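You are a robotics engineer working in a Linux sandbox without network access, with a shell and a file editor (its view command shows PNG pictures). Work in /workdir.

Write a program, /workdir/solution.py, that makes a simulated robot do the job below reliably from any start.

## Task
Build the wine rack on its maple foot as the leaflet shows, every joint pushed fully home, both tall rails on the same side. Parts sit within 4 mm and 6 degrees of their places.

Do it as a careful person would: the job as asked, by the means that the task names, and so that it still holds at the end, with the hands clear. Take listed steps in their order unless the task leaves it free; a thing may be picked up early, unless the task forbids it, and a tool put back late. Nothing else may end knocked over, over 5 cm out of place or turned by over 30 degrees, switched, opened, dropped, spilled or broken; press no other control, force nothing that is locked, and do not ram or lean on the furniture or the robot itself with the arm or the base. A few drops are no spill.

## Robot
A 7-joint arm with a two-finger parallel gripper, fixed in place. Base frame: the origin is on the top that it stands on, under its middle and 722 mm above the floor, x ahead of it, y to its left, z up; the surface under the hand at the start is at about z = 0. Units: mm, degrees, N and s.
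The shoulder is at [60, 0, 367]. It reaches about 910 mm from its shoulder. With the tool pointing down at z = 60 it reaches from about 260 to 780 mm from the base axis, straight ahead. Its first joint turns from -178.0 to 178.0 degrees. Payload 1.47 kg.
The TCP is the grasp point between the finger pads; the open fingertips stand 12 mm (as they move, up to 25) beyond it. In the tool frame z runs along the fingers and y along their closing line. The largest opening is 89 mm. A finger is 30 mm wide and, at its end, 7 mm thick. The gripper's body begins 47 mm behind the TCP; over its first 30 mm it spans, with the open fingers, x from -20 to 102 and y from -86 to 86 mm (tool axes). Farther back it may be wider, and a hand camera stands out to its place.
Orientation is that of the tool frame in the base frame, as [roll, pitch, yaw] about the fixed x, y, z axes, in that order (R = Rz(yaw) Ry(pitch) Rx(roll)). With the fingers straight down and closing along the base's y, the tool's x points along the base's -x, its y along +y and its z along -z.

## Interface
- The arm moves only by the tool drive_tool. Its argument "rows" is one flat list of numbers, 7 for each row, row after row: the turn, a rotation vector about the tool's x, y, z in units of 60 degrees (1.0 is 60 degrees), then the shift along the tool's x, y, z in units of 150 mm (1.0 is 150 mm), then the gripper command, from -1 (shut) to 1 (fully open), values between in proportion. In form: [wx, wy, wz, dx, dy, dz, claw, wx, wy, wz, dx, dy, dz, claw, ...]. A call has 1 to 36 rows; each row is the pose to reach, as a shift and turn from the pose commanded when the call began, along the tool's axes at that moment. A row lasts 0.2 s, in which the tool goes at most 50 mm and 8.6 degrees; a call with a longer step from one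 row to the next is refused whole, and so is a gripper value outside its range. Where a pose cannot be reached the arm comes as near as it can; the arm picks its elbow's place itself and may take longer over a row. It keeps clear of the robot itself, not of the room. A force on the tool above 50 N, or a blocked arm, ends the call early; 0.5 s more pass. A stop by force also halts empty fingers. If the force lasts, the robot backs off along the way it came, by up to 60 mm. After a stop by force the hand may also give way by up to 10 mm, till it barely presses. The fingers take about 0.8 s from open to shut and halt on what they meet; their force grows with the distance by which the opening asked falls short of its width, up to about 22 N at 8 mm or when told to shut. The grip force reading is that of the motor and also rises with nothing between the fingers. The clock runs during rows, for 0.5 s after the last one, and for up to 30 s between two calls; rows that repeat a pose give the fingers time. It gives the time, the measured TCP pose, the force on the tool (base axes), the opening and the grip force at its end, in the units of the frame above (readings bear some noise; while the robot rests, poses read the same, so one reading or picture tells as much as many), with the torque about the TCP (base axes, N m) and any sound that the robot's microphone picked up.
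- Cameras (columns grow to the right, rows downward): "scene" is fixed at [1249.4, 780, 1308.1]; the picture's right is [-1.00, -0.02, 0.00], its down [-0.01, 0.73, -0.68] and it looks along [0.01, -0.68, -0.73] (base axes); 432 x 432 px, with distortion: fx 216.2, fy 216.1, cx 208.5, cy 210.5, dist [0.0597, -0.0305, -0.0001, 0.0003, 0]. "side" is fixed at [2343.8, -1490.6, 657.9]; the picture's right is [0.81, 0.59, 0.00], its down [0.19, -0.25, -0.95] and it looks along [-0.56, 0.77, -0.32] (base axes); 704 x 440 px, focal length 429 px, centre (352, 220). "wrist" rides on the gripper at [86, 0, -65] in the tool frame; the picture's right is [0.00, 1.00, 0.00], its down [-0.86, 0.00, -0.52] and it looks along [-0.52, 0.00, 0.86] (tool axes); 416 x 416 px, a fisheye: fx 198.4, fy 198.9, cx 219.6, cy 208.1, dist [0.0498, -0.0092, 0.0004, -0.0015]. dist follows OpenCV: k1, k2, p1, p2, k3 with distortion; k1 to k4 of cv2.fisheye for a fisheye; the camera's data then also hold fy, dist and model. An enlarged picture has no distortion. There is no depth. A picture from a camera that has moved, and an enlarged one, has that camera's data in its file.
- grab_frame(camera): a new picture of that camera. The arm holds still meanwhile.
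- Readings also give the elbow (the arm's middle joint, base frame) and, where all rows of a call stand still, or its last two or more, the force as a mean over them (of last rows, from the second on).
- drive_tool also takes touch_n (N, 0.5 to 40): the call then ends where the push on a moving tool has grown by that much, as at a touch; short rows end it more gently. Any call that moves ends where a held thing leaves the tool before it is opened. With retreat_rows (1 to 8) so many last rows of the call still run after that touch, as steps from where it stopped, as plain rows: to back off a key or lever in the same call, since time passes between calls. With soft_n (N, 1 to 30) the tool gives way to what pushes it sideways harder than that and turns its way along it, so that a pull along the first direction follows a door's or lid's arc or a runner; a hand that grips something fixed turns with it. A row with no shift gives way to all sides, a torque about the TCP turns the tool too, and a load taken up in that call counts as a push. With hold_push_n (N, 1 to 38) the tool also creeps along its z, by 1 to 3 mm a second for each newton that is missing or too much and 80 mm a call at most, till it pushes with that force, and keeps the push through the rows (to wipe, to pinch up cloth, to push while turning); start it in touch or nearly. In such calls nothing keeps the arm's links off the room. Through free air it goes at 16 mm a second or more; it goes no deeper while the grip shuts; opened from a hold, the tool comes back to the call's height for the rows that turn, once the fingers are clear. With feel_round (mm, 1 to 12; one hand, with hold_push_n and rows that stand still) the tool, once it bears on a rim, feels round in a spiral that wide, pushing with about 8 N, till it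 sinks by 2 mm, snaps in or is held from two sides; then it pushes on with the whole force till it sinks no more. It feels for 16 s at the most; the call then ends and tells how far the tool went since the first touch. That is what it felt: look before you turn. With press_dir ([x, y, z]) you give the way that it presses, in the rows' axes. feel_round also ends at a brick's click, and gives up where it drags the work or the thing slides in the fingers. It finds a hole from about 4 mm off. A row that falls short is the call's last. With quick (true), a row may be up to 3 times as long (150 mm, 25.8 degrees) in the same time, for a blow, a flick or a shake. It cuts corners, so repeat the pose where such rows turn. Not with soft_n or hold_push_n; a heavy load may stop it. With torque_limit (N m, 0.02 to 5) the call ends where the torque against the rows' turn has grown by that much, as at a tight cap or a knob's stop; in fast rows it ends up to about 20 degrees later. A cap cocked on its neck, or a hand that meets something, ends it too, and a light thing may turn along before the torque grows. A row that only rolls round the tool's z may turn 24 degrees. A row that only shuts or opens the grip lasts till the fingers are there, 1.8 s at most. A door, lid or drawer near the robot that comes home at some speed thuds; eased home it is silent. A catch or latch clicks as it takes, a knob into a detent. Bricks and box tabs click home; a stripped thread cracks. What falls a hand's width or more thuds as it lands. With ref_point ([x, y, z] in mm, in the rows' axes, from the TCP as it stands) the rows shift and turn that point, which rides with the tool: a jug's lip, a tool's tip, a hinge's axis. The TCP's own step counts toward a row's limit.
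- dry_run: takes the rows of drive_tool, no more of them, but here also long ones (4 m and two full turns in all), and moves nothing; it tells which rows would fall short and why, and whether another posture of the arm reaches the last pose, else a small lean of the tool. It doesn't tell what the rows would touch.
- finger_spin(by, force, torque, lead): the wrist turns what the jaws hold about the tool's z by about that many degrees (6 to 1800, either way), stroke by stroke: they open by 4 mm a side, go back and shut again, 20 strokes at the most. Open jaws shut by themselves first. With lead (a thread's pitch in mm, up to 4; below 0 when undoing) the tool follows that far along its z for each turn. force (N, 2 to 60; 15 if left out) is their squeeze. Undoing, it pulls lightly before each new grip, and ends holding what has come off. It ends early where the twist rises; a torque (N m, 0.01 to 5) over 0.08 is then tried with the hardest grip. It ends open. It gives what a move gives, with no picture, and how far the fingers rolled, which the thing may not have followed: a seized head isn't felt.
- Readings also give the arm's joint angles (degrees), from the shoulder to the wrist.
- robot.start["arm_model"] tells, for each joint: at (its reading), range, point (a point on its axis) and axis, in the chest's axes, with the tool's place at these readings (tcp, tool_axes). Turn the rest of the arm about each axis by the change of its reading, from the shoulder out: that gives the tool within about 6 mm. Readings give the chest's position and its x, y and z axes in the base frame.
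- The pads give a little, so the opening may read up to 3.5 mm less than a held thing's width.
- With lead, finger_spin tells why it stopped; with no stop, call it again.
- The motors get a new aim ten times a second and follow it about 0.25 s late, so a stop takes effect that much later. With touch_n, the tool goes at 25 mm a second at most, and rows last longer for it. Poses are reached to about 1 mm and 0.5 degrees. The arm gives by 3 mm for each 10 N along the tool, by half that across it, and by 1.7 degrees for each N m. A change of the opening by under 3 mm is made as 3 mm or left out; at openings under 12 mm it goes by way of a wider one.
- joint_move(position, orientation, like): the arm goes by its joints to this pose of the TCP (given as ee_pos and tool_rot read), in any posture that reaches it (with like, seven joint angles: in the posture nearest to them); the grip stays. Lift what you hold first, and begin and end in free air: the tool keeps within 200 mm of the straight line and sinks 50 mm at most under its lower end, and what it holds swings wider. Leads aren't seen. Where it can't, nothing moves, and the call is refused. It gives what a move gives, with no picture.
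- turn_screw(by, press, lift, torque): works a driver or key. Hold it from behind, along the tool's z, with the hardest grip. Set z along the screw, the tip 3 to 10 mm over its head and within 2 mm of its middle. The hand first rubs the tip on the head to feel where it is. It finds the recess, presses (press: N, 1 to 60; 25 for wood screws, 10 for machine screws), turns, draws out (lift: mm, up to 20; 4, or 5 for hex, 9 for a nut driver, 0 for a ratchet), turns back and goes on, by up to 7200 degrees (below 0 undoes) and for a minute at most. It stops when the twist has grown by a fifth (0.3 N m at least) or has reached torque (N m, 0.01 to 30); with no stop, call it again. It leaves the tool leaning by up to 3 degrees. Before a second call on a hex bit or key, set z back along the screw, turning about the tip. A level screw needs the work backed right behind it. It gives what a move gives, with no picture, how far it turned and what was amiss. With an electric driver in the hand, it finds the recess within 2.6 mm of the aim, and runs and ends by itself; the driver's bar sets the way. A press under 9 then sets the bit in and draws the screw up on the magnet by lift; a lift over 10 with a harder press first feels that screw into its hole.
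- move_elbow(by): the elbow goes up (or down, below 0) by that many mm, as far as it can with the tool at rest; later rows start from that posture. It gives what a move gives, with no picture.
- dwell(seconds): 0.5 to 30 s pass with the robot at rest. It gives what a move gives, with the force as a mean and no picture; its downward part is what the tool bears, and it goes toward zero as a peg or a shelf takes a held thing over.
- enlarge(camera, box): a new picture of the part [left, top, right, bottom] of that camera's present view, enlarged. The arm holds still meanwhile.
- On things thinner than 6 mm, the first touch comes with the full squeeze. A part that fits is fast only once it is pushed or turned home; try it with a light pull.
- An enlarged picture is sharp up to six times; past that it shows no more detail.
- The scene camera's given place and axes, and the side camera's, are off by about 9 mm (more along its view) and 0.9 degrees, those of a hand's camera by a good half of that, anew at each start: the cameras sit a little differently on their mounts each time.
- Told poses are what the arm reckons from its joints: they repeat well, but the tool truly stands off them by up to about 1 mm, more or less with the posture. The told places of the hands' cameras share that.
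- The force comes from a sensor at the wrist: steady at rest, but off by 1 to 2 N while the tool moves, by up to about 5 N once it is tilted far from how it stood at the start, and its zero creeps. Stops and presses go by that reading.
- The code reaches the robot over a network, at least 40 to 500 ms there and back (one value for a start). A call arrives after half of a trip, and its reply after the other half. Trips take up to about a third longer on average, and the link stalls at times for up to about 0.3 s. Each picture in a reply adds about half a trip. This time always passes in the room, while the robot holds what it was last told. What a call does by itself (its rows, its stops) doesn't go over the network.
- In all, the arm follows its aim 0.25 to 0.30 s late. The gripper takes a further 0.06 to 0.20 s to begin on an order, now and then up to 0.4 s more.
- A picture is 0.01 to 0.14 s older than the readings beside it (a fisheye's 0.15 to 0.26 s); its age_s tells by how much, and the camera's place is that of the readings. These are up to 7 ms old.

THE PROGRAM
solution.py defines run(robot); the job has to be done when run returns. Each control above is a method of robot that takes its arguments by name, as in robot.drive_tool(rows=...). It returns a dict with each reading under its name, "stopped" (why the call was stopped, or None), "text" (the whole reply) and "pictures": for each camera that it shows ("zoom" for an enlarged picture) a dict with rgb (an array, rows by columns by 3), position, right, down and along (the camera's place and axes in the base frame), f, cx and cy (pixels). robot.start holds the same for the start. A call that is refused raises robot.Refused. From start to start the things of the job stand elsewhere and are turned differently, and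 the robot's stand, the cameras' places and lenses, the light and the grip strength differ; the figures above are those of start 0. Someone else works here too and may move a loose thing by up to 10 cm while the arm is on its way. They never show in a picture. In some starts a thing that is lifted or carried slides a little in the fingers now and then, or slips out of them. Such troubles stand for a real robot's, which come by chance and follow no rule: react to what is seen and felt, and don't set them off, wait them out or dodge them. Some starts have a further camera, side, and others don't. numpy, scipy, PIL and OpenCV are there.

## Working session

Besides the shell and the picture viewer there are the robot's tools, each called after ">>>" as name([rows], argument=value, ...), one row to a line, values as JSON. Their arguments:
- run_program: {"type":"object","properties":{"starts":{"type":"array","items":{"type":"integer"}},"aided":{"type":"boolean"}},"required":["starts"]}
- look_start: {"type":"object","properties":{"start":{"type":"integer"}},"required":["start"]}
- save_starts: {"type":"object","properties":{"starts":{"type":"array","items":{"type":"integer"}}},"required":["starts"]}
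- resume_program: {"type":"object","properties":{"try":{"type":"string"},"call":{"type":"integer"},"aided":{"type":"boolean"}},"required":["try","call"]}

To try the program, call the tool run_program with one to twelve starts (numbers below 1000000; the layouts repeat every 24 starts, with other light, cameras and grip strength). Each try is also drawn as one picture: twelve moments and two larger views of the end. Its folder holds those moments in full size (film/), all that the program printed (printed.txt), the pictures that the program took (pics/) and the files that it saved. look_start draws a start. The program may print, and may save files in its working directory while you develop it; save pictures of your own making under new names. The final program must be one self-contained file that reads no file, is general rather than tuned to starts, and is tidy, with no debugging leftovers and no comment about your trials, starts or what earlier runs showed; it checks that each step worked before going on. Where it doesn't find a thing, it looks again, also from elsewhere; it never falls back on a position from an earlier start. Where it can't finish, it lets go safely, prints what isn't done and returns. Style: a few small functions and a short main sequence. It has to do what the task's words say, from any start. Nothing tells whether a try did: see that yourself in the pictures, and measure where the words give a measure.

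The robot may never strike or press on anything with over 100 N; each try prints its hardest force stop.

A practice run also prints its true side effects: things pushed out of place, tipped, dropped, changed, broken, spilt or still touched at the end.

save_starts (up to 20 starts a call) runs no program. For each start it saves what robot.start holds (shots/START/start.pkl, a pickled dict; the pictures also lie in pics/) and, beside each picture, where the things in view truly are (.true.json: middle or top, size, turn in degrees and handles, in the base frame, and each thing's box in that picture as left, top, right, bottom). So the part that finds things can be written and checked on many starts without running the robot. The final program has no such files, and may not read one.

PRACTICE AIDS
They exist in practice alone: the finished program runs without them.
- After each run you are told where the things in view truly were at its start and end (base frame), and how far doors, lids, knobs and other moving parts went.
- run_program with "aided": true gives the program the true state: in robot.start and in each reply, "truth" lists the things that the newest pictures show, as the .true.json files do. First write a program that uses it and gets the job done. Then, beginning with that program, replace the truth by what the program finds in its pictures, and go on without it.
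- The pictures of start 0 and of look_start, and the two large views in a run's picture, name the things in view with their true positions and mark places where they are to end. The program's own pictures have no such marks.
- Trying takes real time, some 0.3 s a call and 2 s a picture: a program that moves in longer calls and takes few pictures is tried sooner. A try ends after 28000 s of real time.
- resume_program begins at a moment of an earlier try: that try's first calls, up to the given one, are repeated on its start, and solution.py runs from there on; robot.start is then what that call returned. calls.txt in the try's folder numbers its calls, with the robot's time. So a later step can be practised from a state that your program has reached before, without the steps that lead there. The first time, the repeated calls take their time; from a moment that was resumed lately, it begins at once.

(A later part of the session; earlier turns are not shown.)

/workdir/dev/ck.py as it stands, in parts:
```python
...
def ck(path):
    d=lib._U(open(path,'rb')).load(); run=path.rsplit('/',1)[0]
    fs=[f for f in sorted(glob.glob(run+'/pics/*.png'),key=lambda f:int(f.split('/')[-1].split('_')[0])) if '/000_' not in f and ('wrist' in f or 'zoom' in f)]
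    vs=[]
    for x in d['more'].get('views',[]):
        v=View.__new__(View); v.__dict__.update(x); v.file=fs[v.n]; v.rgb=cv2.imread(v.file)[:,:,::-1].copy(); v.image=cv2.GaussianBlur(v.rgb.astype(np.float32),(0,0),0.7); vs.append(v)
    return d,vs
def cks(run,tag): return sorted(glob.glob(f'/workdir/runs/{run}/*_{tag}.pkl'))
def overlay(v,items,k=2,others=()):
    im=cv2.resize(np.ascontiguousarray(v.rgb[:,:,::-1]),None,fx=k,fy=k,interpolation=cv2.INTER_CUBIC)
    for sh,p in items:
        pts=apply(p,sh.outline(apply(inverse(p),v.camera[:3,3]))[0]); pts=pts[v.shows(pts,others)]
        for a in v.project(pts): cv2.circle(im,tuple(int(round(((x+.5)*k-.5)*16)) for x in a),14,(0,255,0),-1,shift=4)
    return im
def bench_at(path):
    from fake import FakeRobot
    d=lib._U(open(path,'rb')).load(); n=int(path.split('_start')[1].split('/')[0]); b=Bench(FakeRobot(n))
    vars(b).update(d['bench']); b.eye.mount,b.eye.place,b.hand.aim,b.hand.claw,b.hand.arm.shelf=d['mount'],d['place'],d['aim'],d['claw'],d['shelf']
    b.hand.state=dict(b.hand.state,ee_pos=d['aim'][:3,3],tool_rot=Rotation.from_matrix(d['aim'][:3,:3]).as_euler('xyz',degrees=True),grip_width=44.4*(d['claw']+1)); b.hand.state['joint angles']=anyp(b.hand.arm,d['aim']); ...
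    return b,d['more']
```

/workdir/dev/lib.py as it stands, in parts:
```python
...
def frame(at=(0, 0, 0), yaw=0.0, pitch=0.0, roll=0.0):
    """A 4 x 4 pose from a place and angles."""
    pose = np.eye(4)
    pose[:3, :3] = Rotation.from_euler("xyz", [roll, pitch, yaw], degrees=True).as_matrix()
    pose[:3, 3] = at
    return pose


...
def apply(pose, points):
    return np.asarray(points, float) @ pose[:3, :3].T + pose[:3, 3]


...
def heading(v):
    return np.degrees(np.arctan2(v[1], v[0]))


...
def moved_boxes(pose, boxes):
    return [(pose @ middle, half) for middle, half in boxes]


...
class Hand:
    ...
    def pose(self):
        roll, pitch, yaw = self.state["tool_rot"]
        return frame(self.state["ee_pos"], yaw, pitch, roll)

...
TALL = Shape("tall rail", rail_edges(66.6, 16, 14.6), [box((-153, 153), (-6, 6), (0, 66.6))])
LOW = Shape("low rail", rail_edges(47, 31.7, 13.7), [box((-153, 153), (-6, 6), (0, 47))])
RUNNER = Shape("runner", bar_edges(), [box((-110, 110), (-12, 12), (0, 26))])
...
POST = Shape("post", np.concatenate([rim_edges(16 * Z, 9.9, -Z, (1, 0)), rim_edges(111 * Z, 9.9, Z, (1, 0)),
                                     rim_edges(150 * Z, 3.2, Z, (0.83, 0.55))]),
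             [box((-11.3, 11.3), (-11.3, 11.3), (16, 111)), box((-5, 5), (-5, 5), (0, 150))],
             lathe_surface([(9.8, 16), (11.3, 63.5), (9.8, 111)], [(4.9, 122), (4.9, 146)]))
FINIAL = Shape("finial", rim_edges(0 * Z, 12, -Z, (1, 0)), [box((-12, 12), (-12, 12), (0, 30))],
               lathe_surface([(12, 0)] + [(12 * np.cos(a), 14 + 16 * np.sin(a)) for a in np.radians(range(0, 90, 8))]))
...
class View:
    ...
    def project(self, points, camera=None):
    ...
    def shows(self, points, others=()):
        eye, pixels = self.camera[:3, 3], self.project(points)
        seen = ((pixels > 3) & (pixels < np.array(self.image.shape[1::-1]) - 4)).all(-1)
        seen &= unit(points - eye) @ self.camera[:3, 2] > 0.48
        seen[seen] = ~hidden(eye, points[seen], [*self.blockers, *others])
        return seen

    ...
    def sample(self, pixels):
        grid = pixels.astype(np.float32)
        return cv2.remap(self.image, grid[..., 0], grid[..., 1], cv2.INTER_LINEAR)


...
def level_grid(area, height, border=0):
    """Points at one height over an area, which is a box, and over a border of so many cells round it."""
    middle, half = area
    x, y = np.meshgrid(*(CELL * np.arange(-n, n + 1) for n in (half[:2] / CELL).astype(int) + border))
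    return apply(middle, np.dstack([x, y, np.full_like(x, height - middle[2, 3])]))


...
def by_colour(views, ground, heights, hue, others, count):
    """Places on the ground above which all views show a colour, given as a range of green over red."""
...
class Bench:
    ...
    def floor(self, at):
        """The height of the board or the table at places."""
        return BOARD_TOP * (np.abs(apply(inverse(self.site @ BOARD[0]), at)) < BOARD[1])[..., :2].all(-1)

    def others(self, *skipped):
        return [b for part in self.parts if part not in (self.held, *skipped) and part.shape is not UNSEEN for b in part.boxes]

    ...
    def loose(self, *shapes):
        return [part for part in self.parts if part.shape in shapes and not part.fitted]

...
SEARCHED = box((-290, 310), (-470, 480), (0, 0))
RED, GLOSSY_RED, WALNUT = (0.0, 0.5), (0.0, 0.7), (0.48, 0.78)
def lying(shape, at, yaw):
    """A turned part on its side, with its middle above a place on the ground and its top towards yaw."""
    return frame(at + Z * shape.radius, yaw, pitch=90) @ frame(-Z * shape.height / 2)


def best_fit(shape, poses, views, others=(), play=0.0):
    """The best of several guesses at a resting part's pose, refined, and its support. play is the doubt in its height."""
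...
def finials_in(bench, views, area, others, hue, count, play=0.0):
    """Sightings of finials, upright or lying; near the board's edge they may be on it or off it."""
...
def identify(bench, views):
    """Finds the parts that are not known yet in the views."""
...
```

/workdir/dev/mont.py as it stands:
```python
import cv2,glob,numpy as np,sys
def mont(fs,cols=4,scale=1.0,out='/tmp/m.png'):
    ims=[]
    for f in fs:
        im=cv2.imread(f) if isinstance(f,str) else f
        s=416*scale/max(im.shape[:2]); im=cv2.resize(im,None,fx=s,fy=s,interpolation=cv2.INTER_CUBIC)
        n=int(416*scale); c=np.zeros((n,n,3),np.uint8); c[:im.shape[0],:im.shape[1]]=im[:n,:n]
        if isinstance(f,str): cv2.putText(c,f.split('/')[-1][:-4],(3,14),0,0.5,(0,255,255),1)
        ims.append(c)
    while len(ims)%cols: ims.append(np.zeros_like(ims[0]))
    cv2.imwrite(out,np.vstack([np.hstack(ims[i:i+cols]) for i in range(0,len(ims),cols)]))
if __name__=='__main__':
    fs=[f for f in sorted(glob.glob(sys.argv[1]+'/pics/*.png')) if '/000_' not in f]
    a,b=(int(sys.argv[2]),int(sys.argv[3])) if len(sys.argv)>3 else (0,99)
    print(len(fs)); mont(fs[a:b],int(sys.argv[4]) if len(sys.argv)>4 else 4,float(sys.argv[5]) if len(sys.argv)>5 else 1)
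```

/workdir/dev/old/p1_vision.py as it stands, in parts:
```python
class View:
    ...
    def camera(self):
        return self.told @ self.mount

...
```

View /workdir/runs/059_start1/film.png

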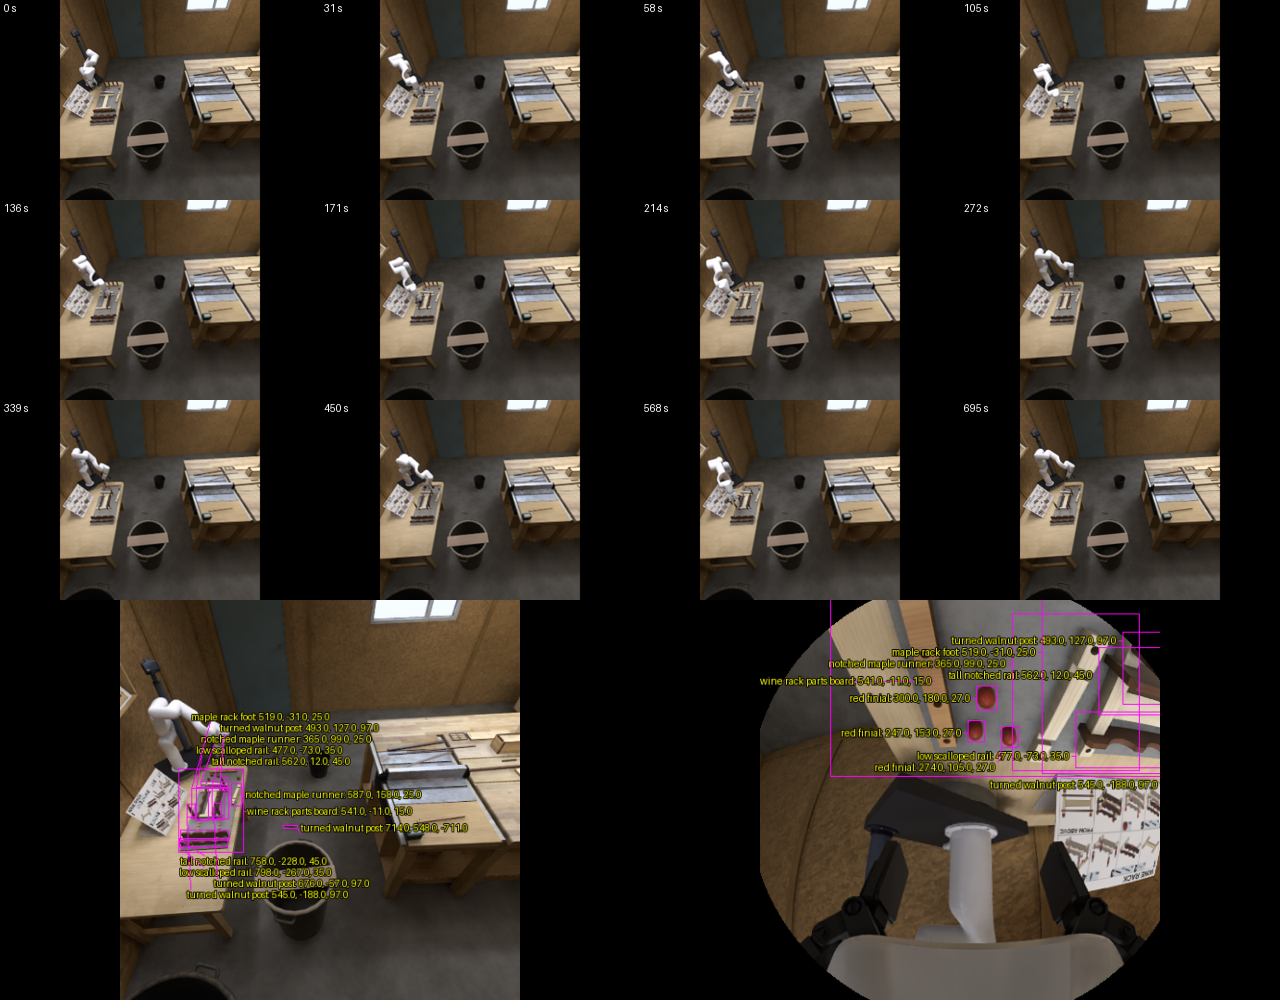

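```bash
cd /workdir; grep -n "runner" runs/059_start19/log.txt | head -8 | cut -c1-200; ls runs/059_start19 | grep -c pkl; ls runs/059_start19 | grep "inspect" | sed -n 7,8p; cat dev/ck.py; sed -n 205,262p runs/059_start13/log.txt | grep -v "^lifted\|^seen" | sed 's/  */ /g' | cut -c1-150
```

```text
7:seen runner [ 30.02 190.15   0.     0.     0.     0.  ] [ 375.23 -149.94   12.  ] 0.98
12:seen runner [204.56 193.53   0.     0.     0.    88.12] [ 549.78 -146.79   12.  ] 0.68
95:===== runner [ 549.78 -146.79   25.  ] True [   0.     0.   -28.5   -0.     0.  -180. ] 40 55 0 40 55 0 281.4
96:inspect runner [-0.18 -0.13  0.76 -0.   -0.03  1.82] 0.46
97:TROUBLE a runner is not where it was 289.2 None
98:seen runner [ 30.23 189.89   0.     0.     0.     0.05] [ 375.44 -150.2    12.  ] 0.98
101:seen runner [204.8  193.52   0.     0.     0.    88.11] [ 550.02 -146.79   12.  ] 0.7
106:===== runner [ 550.02 -146.79   25.  ] True [  -0.    -0.   -28.5   -0.     0.  -180. ] 40 55 0 40 55 0 323.5
48
0289.2_inspect.pkl
0340.0_inspect.pkl
import sys,glob,time; sys.path.insert(0,'/workdir/dev')
from lib import *
import lib, dbg
from mont import mont
lib.log=lambda *a: print(*[round(x, 2) if isinstance(x, float) else x for x in a])
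def anyp(arm,p): return next((j for s in SWINGS if (j:=arm.posture(p,s)) is not None),arm.solve(p,0)[0])
def ck(path):
    d=lib._U(open(path,'rb')).load(); run=path.rsplit('/',1)[0]
    fs=[f for f in sorted(glob.glob(run+'/pics/*.png'),key=lambda f:int(f.split('/')[-1].split('_')[0])) if '/000_' not in f and ('wrist' in f or 'zoom' in f)]
    vs=[]
    for x in d['more'].get('views',[]):
        v=View.__new__(View); v.__dict__.update(x); v.file=fs[v.n]; v.rgb=cv2.imread(v.file)[:,:,::-1].copy(); v.image=cv2.GaussianBlur(v.rgb.astype(np.float32),(0,0),0.7); vs.append(v)
    return d,vs
def cks(run,tag): return sorted(glob.glob(f'/workdir/runs/{run}/*_{tag}.pkl'))
def overlay(v,items,k=2,others=()):
    im=cv2.resize(np.ascontiguousarray(v.rgb[:,:,::-1]),None,fx=k,fy=k,interpolation=cv2.INTER_CUBIC)
    for sh,p in items:
        pts=apply(p,sh.outline(apply(inverse(p),v.camera[:3,3]))[0]); pts=pts[v.shows(pts,others)]
        for a in v.project(pts): cv2.circle(im,tuple(int(round(((x+.5)*k-.5)*16)) for x in a),14,(0,255,0),-1,shift=4)
    return im
def bench_at(path):
    from fake import FakeRobot
    d=lib._U(open(path,'rb')).load(); n=int(path.split('_start')[1].split('/')[0]); b=Bench(FakeRobot(n))
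    vars(b).update(d['bench']); b.eye.mount,b.eye.place,b.hand.aim,b.hand.claw,b.hand.arm.shelf=d['mount'],d['place'],d['aim'],d['claw'],d['shelf']
    b.hand.state=dict(b.hand.state,ee_pos=d['aim'][:3,3],tool_rot=Rotation.from_matrix(d['aim'][:3,:3]).as_euler('xyz',degrees=True),grip_width=44.4*(d['claw']+1)); b.hand.state['joint angles']=anyp(b.hand.arm,d['aim']); b.swings=SWINGS; b.fixtures=STAND+[TABLE]+moved_boxes(b.site,[BOARD]+HOLDERS+BEHIND_BOARD)
    return b,d['more']
verify [-0.15 0.12 -0.1 -0.03 0.17 0. ] 0.96 [0.9552238805970149, 0.9545454545454546, 0.36231884057971014]
===== finial [382.59 -64.84 27. ] True [ 0. 0. -27.5 0. -0. 75. ] 34 55 0 40 55 0 574.8
inspect finial [-0.37 1.01 -0.21 0. 0. 0. ] 0.95
gripped 23.1 27.6 [-0.1 0. -0.3]
in hand [-0.36 0.38 -0.03 0.01 0. -0. ] 0.96 [-1.23 0.37 -0.77 0.01 0.16 -0. ] 0.97 23.1
support runner [-0.73 0.51 0.13 -0. -0. -0.17] 0.93
down -0.28 [ 1.28 0.03 0.28 -0.09 -0. -0. ] [-1.4 0.8 7.2] 23.1 None
pushed -0.68 [-2.2 1.4 15.5]
verify [-0.17 0.11 0.05 -0.1 0.29 0. ] 0.95 [0.9538461538461539, 0.9538461538461539, 0.3181818181818182]
===== finial [294.63 -99.99 27. ] True [ -0.36 -0.21 -29.73 2.62 -9.77 29.92] 40 55 0 40 55 0 609.1
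inspect finial [-1.29 0.83 -0.21 0. 0. 0. ] 0.95
gripped 23.4 28.0 [ 0.1 -0.3 0. ]
in hand [-0.09 0.05 -0.25 0. 0. -0. ] 0.93 [-0.66 0.06 -0.45 0. 1.19 -0. ] 0.93 23.4
support runner [ 0.26 -0.82 0.3 0. 0. -0.16] 0.95
down 12.72 [ -1.55 0.77 -12.64 -0.09 -0. 0.02] [-0.2 -0.2 0. ] 23.4 stopped in row 1: 
in hand [ 0.55 -0.11 -0.7 0.01 0. -0. ] 0.85 [ 0.7 -0.11 -0.66 0.01 0.1 -0. ] 0.88 23.4
support runner [-0.75 0.08 -0.15 -0. 0. -0.09] 0.85
down 12.76 [ -2.01 -0.36 -12.61 -0.18 0.1 0.02] [0. 0.3 0.4] 23.4 stopped in row 1: 
in hand [ 0.13 -0.13 0.15 0. -0. 0. ] 0.85 [ 0.51 -0.17 0.37 -0. -0.16 0. ] 0.85 23.4
support runner [-0.14 -0.01 -0. -0. 0. 0.1 ] 0.9
down 13.41 [ -2.7 0.33 -13.14 0.4 0.1 -0.07] [-0.2 -0.1 -0.1] 23.4 stopped in row 1: 
in hand [-0.71 0.39 0.64 0.01 0. -0. ] 0.8 [-1.47 0.37 0.47 0.01 0.98 0. ] 0.82 23.4
support runner [ 0.22 -0.12 0.01 -0. 0. 0.08] 0.95
down 3.33 [-0.53 0.15 -3.29 -0.08 -0. -0. ] [0.7 0.2 0.3] 23.4 stopped in row 1: 
in hand [-0.31 0.2 0.15 0. 0. 0. ] 0.86 [-0.43 0.19 0.06 -0. 0.29 0. ] 0.85 23.4
support runner [-1.2 0.26 -0.14 -0. 0. -0.31] 0.82
down 12.12 [ -1.73 -0.31 -12. -0.47 -0. 0.03] [-0.3 0.1 -0.1] 23.4 stopped in row 1: 
in hand [-0. 0.09 -0.31 -0. 0. -0. ] 0.87 [-0.2 0.11 -0.5 -0. -0.26 0. ] 0.88 23.4
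support runner [-0.16 -0.21 0.54 -0. 0.01 -0.09] 0.86
down 12.27 [ -2.66 0.75 -11.99 0.31 -0.1 -0.06] [ 0. -0.1 0.7] 23.4 stopped in row 1: 
TROUBLE a finial does not go in 674.5 None
set down [ 0.45 -0.29 -1.35 -0.06 -0.1 0.1 ] [0. 0.2 0.1]
===== finial [ 461.32 -136.05 27. ] True [ 0. 0. -27.5 0. -0. 15. ] 40 55 0 40 55 0 716.8
inspect finial [-1.11 0.11 -0.46 0. 0. 0. ] 0.95
gripped 23.4 27.4 [ 0.1 0. -0.2]
in hand [-0.66 -0.16 0.07 0. 0. 0. ] 0.95 [-1.87 -0.11 -0.84 0. 0.8 -0. ] 0.95 23.4
support runner [ 0.14 -0.26 0.18 0. 0.01 0.05] 0.83
down -1.3 [ 0.14 0.73 1.3 0. -0. -0.1 ] [-0.4 1.2 5.8] 23.4 None
pushed -1.3 [-1.6 2.3 12.9]
verify [-0.02 0.23 -0.16 -0.05 0.06 0. ] 0.95 [0.9545454545454546, 0.8307692307692308, 0.6923076923076923]
----- finial [188. 19.7 11.8] False [-19.71 0.53 -17.15 12.65 59.61 7.31] 49 55 0 49 55 0 753.8
inspect finial [ 0.58 4.53 6.74 27.43 -0.74 -0.23] 0.83
----- finial [193.57 20.07 11.43] False [-19.22 -0. -23.24 0. 60. -0. ] 40 55 0 40 55 0 763.5
inspect finial [ 0.27 0.47 0.47 2.46 -0.61 -0. ] 0.86
```

```bash
cd /workdir/dev; export OMP_NUM_THREADS=1 OPENBLAS_NUM_THREADS=1; cat mont.py; ls ../runs/059_start13 | grep measure | tail -8; cat > t26.py <<'E'
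from ck import *
fs=cks('059_start13','measure')[-7:-5]
ims=[]
for f in fs:
    d,vs=ck(f); part=d['more']['part']; sup=d['more']['supports']
    posts=[p for p in d['bench']['parts'] if p.shape is POST]
    for v in vs: ims.append(overlay(v,[(part.shape,part.pose)]+[(s.shape,s.pose) for s in sup]+[(p.shape,p.pose) for p in posts],k=1.4))
    print(part.pose[:3,3],[s.pose[:3,3] for s in sup],[p.pose[:3,3] for p in posts])
cv2.imwrite('/tmp/a.png',np.vstack([np.hstack(ims[:2]),np.hstack(ims[2:4])]))
E
python -W ignore t26.py
```

```text
import cv2,glob,numpy as np,sys
def mont(fs,cols=4,scale=1.0,out='/tmp/m.png'):
    ims=[]
    for f in fs:
        im=cv2.imread(f) if isinstance(f,str) else f
        s=416*scale/max(im.shape[:2]); im=cv2.resize(im,None,fx=s,fy=s,interpolation=cv2.INTER_CUBIC)
        n=int(416*scale); c=np.zeros((n,n,3),np.uint8); c[:im.shape[0],:im.shape[1]]=im[:n,:n]
        if isinstance(f,str): cv2.putText(c,f.split('/')[-1][:-4],(3,14),0,0.5,(0,255,255),1)
        ims.append(c)
    while len(ims)%cols: ims.append(np.zeros_like(ims[0]))
    cv2.imwrite(out,np.vstack([np.hstack(ims[i:i+cols]) for i in range(0,len(ims),cols)]))
if __name__=='__main__':
    fs=[f for f in sorted(glob.glob(sys.argv[1]+'/pics/*.png')) if '/000_' not in f]
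    a,b=(int(sys.argv[2]),int(sys.argv[3])) if len(sys.argv)>3 else (0,99)
    print(len(fs)); mont(fs[a:b],int(sys.argv[4]) if len(sys.argv)>4 else 4,float(sys.argv[5]) if len(sys.argv)>5 else 1)
0600.0_measure.pkl
0637.4_measure.pkl
0643.4_measure.pkl
0650.2_measure.pkl
0656.9_measure.pkl
0663.5_measure.pkl
0669.6_measure.pkl
0743.6_measure.pkl
[ 252.04 -517.95  199.27] [array([ 344.4 , -518.6 ,  133.19])] [array([ 437.07, -518.74,   21.79]), array([ 437.44, -258.76,   22.03]), array([ 251.44, -518.76,   21.76]), array([ 251.34, -258.54,   21.97])]
[ 250.96 -516.97  198.42] [array([ 344.66, -519.42,  133.49])] [array([ 437.32, -519.56,   21.79]), array([ 437.7 , -259.58,   22.03]), array([ 251.7 , -519.58,   21.76]), array([ 251.6 , -259.36,   21.97])]
```

View /tmp/a.png

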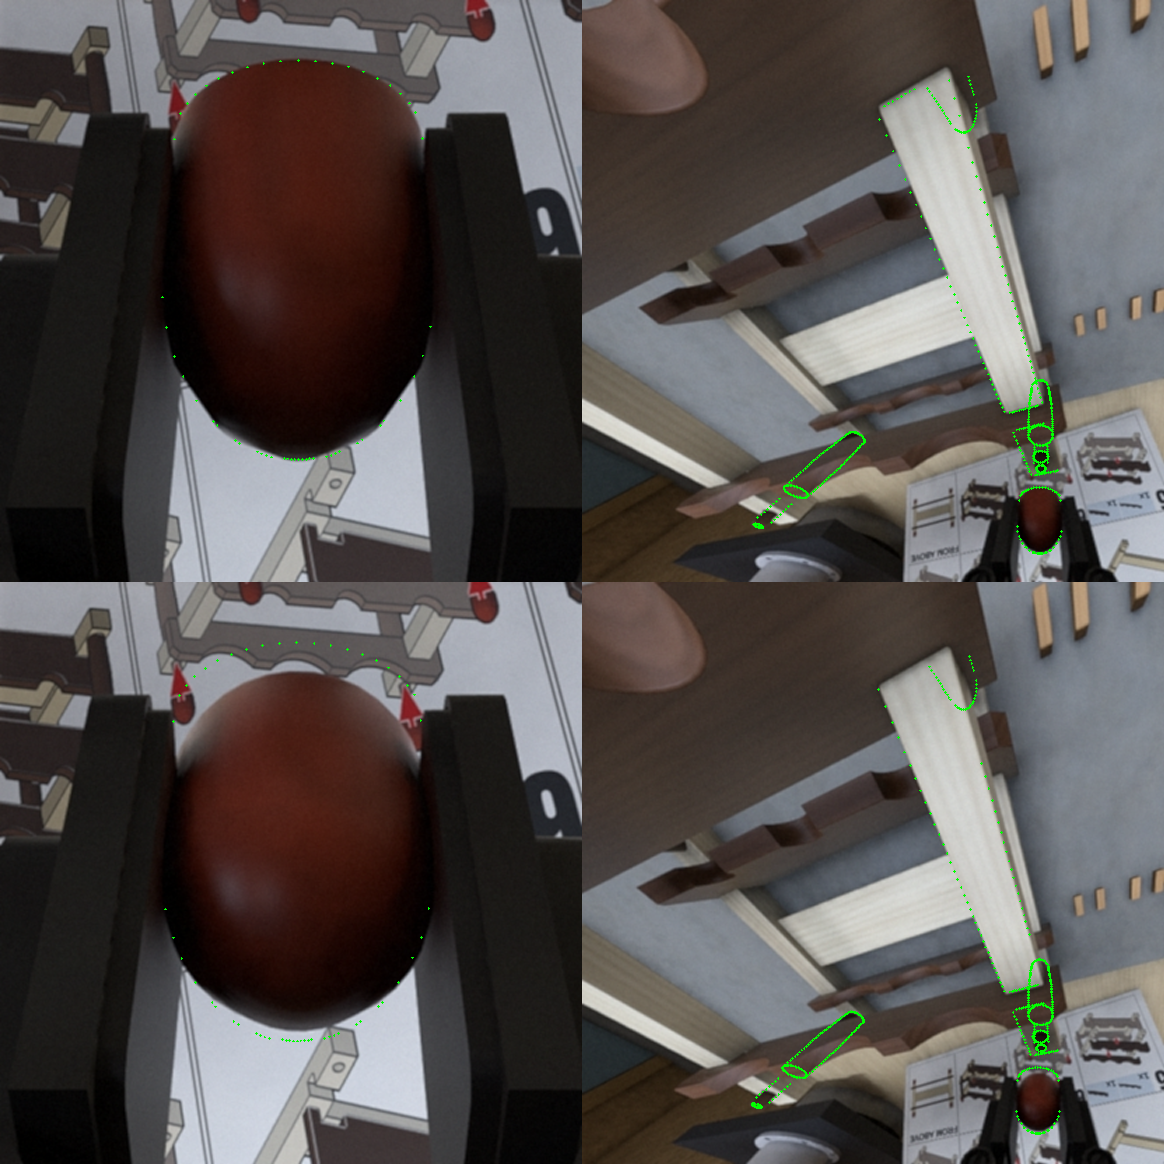

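```bash
cd /workdir; sed -n 268,276p runs/059_start13/log.txt | cut -c1-150; cd dev; cat > t27.py <<'E'
from ck import *
f=cks('059_start13','survey')[-1]
d,vs=ck(f)
tr=frame([466,-136,12])
ims=[overlay(v,[(FINIAL,tr)],k=1.2) for v in vs]
mont(ims,4,1.0,'/tmp/a.png')
b,_=bench_at(f); b.parts=b.rack
area=moved_boxes(b.site,[SEARCHED])[0]
ground=level_grid(area,0); ground[...,2]=b.floor(ground)
print(by_colour(vs,ground,(13,),RED,b.others(),6))
print([(s[1][:3,3].round(),s[2]) for s in finials_in(b,vs,area,b.others(),RED,6)])
print(best_fit(FINIAL,[tr],vs,b.others()))
E
python -W ignore t27.py
```

```text
REFUSED 2 [  4.   1.   1. 159.   4.  45.   2.] [  3.  53.  -1.  92. -35.  87. 157.]
set down [ 3.9  -0.21 -2.97  0.21 -0.1   0.05] [-0.1  0.9  0.7]
TROUBLE no finial is to be had 826.2 None
TROUBLE no finial is to be had 856.6 None
TROUBLE no finial is to be had 887.7 None
TROUBLE no finial is to be had 917.2 None
TROUBLE no finial is to be had 947.5 None
TROUBLE no finial is to be had 976.9 None
TROUBLE no finial is to be had 1005.6 None
[]
[]
(array([[   1.  ,    0.  ,    0.  ,  466.87],
       [   0.  ,    1.  ,    0.  , -136.22],
       [   0.  ,    0.  ,    1.  ,   12.  ],
       [   0.  ,    0.  ,    0.  ,    1.  ]]), 0.6196581196581197)
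```

View /tmp/a.png

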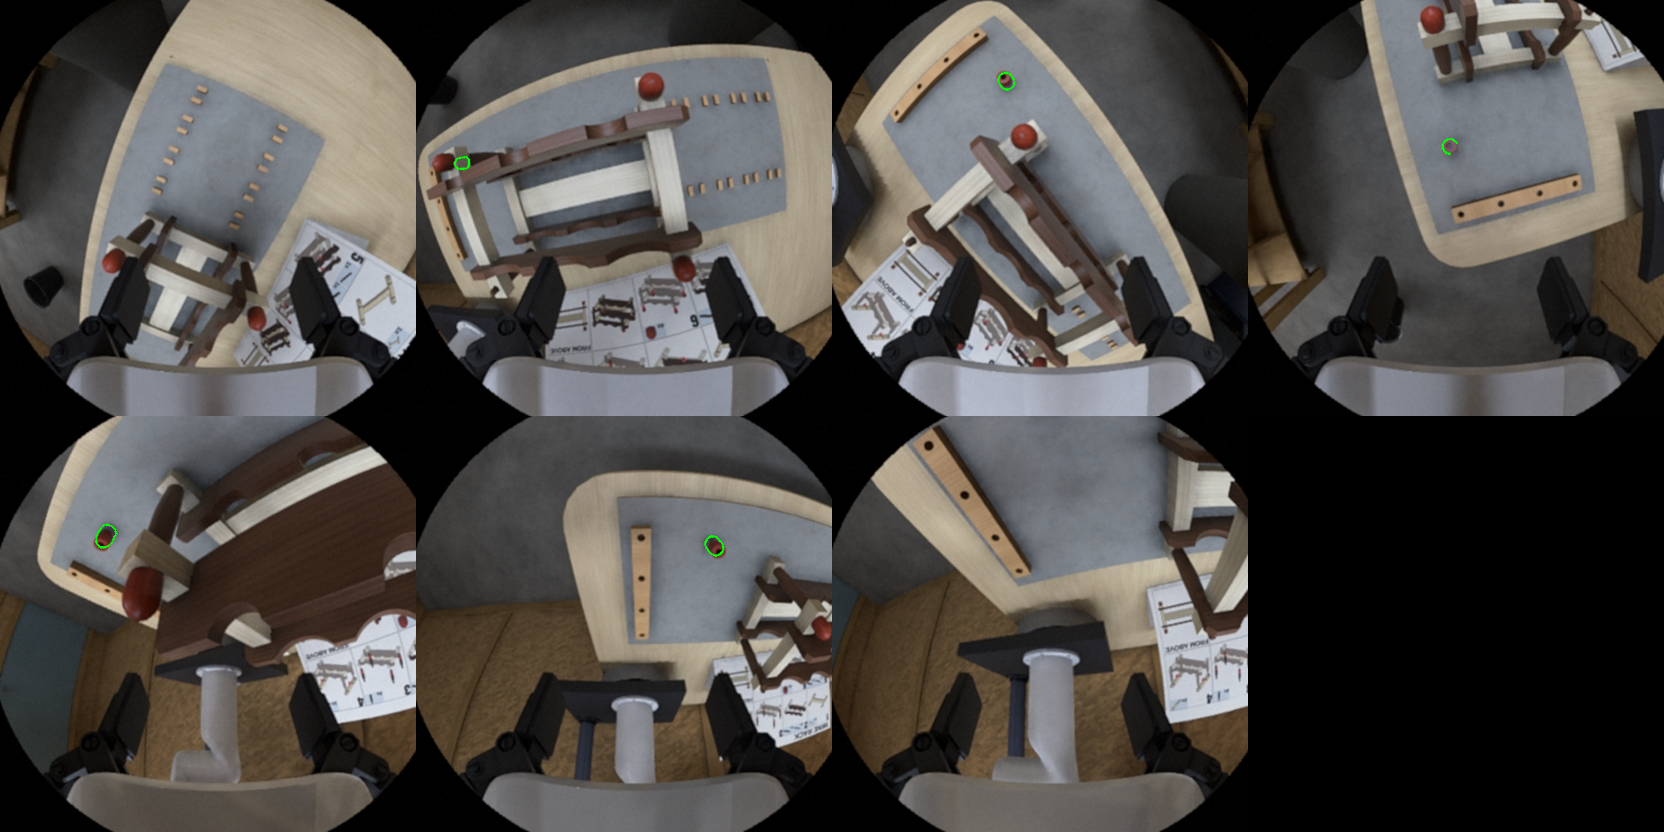

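```bash
cd /workdir/dev; export OMP_NUM_THREADS=1 OPENBLAS_NUM_THREADS=1; cat > t28.py <<'E'
from ck import *
fs=cks('059_start13','inspect')[-2:]
ims=[]
for f in fs:
    d,vs=ck(f); part=d['more']['part']
    ims+=[vs[0].rgb[:,:,::-1].copy(),overlay(vs[0],[(part.shape,part.pose)],k=1)]
    print(part.pose[:3,2],part.middle,vs[0].camera[:3,3])
    for yaw in range(0,360,30):
        p,s=best_fit(FINIAL,[lying(FINIAL,part.middle*[1,1,0],yaw)],vs,play=1.5); print(yaw,round(heading(p[:3,2])),round(s,2),end=' | ')
    print()
mont(ims,4,0.9,'/tmp/a.png')
E
python -W ignore t28.py
```

```text
[0.88 0.48 0.  ] [188.   19.7  11.8] [323.95  55.77  91.18]
0 0 0.83 | 30 10 0.63 | 60 65 0.57 | 90 82 0.48 | 120 119 0.45 | 150 160 0.48 | 180 177 0.95 | 210 -157 0.5 | 240 -125 0.34 | 270 -99 0.32 | 300 -53 0.4 | 330 -24 0.5 | 
[1.   0.03 0.01] [193.57  20.07  11.43] [338.42  23.86  91.93]
0 -1 0.84 | 30 26 0.55 | 60 55 0.45 | 90 93 0.39 | 120 120 0.32 | 150 158 0.44 | 180 178 0.8 | 210 -159 0.33 | 240 -120 0.27 | 270 -86 0.3 | 300 -59 0.46 | 330 -13 0.62 | 
```

View /tmp/a.png

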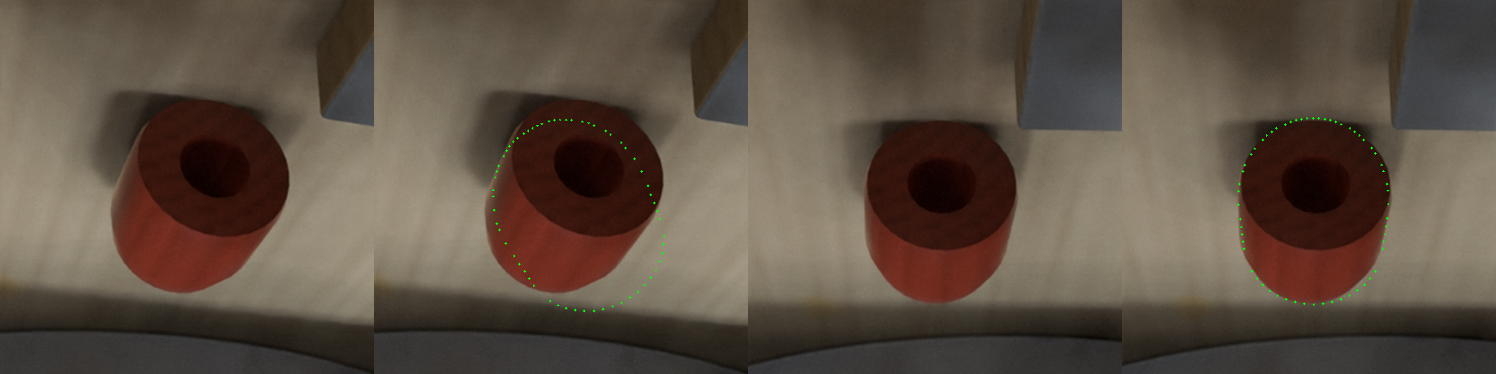

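```bash
cd /workdir/dev; export OMP_NUM_THREADS=1 OPENBLAS_NUM_THREADS=1; cat t19.py; cat dbg.py | head -30; ls -d ../runs/*/ | while read d; do n=$(ls $d | grep -c survey); [ $n -gt 0 ] && echo -n "$(basename $d):$n "; done; echo; du -sh ../runs; df -h /workdir | tail -1
```

```text
from ck import *
import sys
def one(path):
    b,_=bench_at(path); d,vs=ck(path); b.parts=b.rack; sup={}; t0=time.time()
    lib.log=lambda *a: sup.__setitem__(len(sup),a[-1]); identify(b,vs); n=int(path.split('_start')[1].split('/')[0])
    T=dbg.truth(n); out=[]; worst={}
    for p,s in zip(b.parts[1:],sup.values()):
        c=[t for t in T if p.shape.name.split()[0] in t['name'].split()]; t=min(c,key=lambda t:length(p.middle[:2]-t['centre'][:2])); e=length(p.middle[:2]-t['centre'][:2])
        worst[p.shape.name[0]]=min(worst.get(p.shape.name[0],1),s)
        if p.shape is FINIAL and e<20 and (p.upright==(t['centre'][2]==12) or not p.upright): out.append(f"{'U' if p.upright else 'L%d'%heading(p.pose[:3,2])}z{p.middle[2]:.0f}/{t['centre'][2]:.0f} yaw{t['yaw']:.0f} e{e:.0f} s{s:.2f}")
        elif e>3: out.append(f'{p.shape.name} e{e:.0f} s{s:.2f}')
    return f"{path[14:26]} {len(b.parts)} { {k:round(v,2) for k,v in worst.items()} } {out} {time.time()-t0:.0f}s"
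from multiprocessing import Pool
fs=[sorted(x)[0] for r in sorted(sum((glob.glob(f'/workdir/runs/{a}') for a in sys.argv[1:]),[])) if (x:=glob.glob(r+'/*_survey.pkl'))]
with Pool(2) as P:
    for r in P.imap(one,fs): print(r)
import json,glob,cv2,numpy as np
def load(path):
    d=json.load(open(path+'.json')); d={k:(np.array(v) if isinstance(v,list) else v) for k,v in d.items()}
    d['rgb']=cv2.imread(path+'.png')[:,:,::-1].copy(); return d
def pics(run): return [f[:-4] for f in sorted(glob.glob(f'/workdir/runs/{run}*/pics/*.png'))]
def show(d,apply,k=2,cols=3,out='/tmp/m.png'):
    from mont import mont
    ims=[];i=0
    for v,p,q,n,sc,found,*_ in d['matches']:
        im=cv2.resize(np.ascontiguousarray(v.rgb[:,:,::-1]),None,fx=k,fy=k,interpolation=cv2.INTER_CUBIC)
        uv=v.project(apply(d['pose'],p))
        for a,b in zip(uv,q):
            c=(0,255,0) if d['good'][i] else (0,0,255); i+=1
            cv2.circle(im,tuple(int(round(((x+.5)*k-.5)*16)) for x in a),16,c,-1,shift=4)
        ims.append(im)
    mont(ims,min(cols,len(ims)),k*0.7,out)
def truth(s):
    seen={}
    for f in glob.glob(f'/workdir/shots/{s%24}/pics/*.true.json'):
        for t in json.load(open(f))['things']: seen[(t['name'],tuple(t['centre']))]=t
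    return list(seen.values())
def board(s):
    T=truth(s); posts=[t for t in T if 'post' in t['name']]; yaw=posts[0]['yaw']; a=np.radians(yaw-90)
    R=np.array([[np.cos(a),-np.sin(a)],[np.sin(a),np.cos(a)]])
    return np.mean([t['centre'][:2] for t in posts],0)-R@np.array([0,368]),yaw-90,R
017_start0:1 017_start1:1 017_start13:1 017_start17:1 017_start19:1 017_start21:1 017_start4:1 017_start8:1 018_start0:1 018_start1:1 018_start19:1 018_start8:1 020_start3:1 029_start1:1 029_start3:1 030_start1:1 030_start3:1 031_start1:1 031_start2:1 031_start3:1 031_start4:1 031_start5:1 031_start6:1 032_start1:1 032_start2:1 032_start3:1 032_start4:1 032_start5:1 032_start6:1 035_start2:1 035_start8:1 040_start0:1 040_start17:1 040_start25:1 040_start26:1 040_start43:1 040_start46:1 040_start55:1 040_start79:1 041_start0:13 041_start2:7 041_start5:1 041_start7:6 041_start8:15 044_start0:4 044_start1:1 044_start10:3 044_start13:9 044_start2:2 044_start5:8 059_start1:9 059_start12:7 059_start13:11 059_start19:8 059_start7:2 059_start8:2 
1.9G	../runs
/dev/vda        252G  3.6G   78G   5% /
```

```bash
cd /workdir/dev; export OMP_NUM_THREADS=1 OPENBLAS_NUM_THREADS=1; cat > t29.py <<'E'
from ck import *
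fs=[sorted(x)[0] for r in sorted(glob.glob('/workdir/runs/04[014]*')+glob.glob('/workdir/runs/059*')) if (x:=glob.glob(r+'/*_survey.pkl'))]
def one(path):
    b,_=bench_at(path); d,vs=ck(path); b.parts=b.rack; lib.log=lambda *a:0; identify(b,vs)
    rng=np.random.default_rng(0)
    def cols(pts,skip=None):
        out=[]
        for v in vs:
            s=v.shows(pts,b.others(skip))
            if s.any(): out.append(v.sample(v.project(pts[s])[None])[0]+1)
        return np.concatenate(out)
    board=cols(apply(b.site,rng.uniform([-120,-390,1],[180,390,1],(2000,3)))); w=np.median(board,0)
    S={'table':cols(apply(b.site,rng.uniform([-150,-470,-10],[200,-410,-10],(500,3)))),'board':board}
    for sh,n,lo,hi in ((RUNNER,'run',[-80,-6,8],[80,6,20]),(LOW,'low',[-110,-1,8],[110,1,28]),(TALL,'tall',[-110,-1,8],[110,1,48]),(POST,'post',[-3,-3,25],[3,3,105]),(FINIAL,'fin',[-4,-4,8],[4,4,20])):
        S[n]=np.concatenate([cols(apply(p.pose,rng.uniform(lo,hi,(100,3))),p) for p in b.loose(sh)])
    return w,{k:np.percentile(np.c_[c[:,1]/c[:,0],c[:,2]/c[:,0],(c/w)[:,1]/(c/w)[:,0],(c/w)[:,2]/(c/w)[:,0],(c/w).mean(1)],[5,50,95],axis=0) for k,c in S.items()}
from multiprocessing import Pool
with Pool(2) as P: R=P.map(one,fs)
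np.set_printoptions(precision=2,suppress=True,linewidth=200)
print(len(R),np.min([w/w[0] for w,_ in R],0),np.max([w/w[0] for w,_ in R],0),min(w[0] for w,_ in R),max(w[0] for w,_ in R))
print('G/R B/R wG/R wB/R bright')
for k in R[0][1]:
    a=np.array([r[1][k] for r in R]); print(k,'min5',a[:,0].min(0),'med',a[:,1].min(0),a[:,1].max(0),'max95',a[:,2].max(0))
E
time python -W ignore t29.py
```

```text
25 [1.   0.89 0.81] [1.   1.05 1.11] 74.85328 145.53864
G/R B/R wG/R wB/R bright
table min5 [0.81 0.6  0.88 0.71 1.16] med [0.82 0.62 0.9  0.74 1.24] [0.94 0.83 0.92 0.78 1.51] max95 [0.95 0.85 0.93 0.79 1.6 ]
board min5 [0.77 0.59 0.82 0.66 0.6 ] med [0.9  0.82 1.   1.   1.  ] [1.05 1.11 1.01 1.02 1.  ] max95 [1.06 1.15 1.03 1.05 1.3 ]
run min5 [0.79 0.57 0.86 0.65 0.59] med [0.85 0.7  0.94 0.83 1.36] [0.98 0.93 0.96 0.88 1.5 ] max95 [1.   0.97 1.03 0.94 1.88]
low min5 [0.57 0.31 0.6  0.34 0.19] med [0.65 0.46 0.68 0.51 0.36] [0.78 0.69 0.76 0.63 0.48] max95 [0.87 0.89 0.85 0.81 0.94]
tall min5 [0.49 0.26 0.51 0.29 0.12] med [0.65 0.45 0.72 0.55 0.38] [0.79 0.7  0.76 0.64 0.47] max95 [0.89 0.88 0.86 0.81 0.95]
post min5 [0.55 0.28 0.58 0.31 0.21] med [0.6  0.35 0.63 0.38 0.28] [0.71 0.55 0.7  0.51 0.35] max95 [0.79 0.67 0.78 0.65 0.43]
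fin min5 [0.32 0.18 0.34 0.2  0.34] med [0.38 0.25 0.39 0.28 0.51] [0.45 0.36 0.45 0.34 0.6 ] max95 [0.77 0.56 0.77 0.56 0.91]
real	2m26.879s
user	4m44.861s
sys	0m3.393s
```

```bash
cd /workdir/dev; export OMP_NUM_THREADS=1 OPENBLAS_NUM_THREADS=1; cat > t30.py <<'E'
from ck import *
d,vs=ck(cks('059_start12','survey')[1])
ims=[]
for v in vs[:2]:
    c=v.project(np.array([379,-662,27.])).astype(int); x0,y0=np.clip(c-110,0,416-220)
    ims.append(np.ascontiguousarray(v.rgb[y0:y0+220,x0:x0+220,::-1]))
mont(ims,2,1.6,'/tmp/a.png')
E
python -W ignore t30.py
```

```text
(no output)
```

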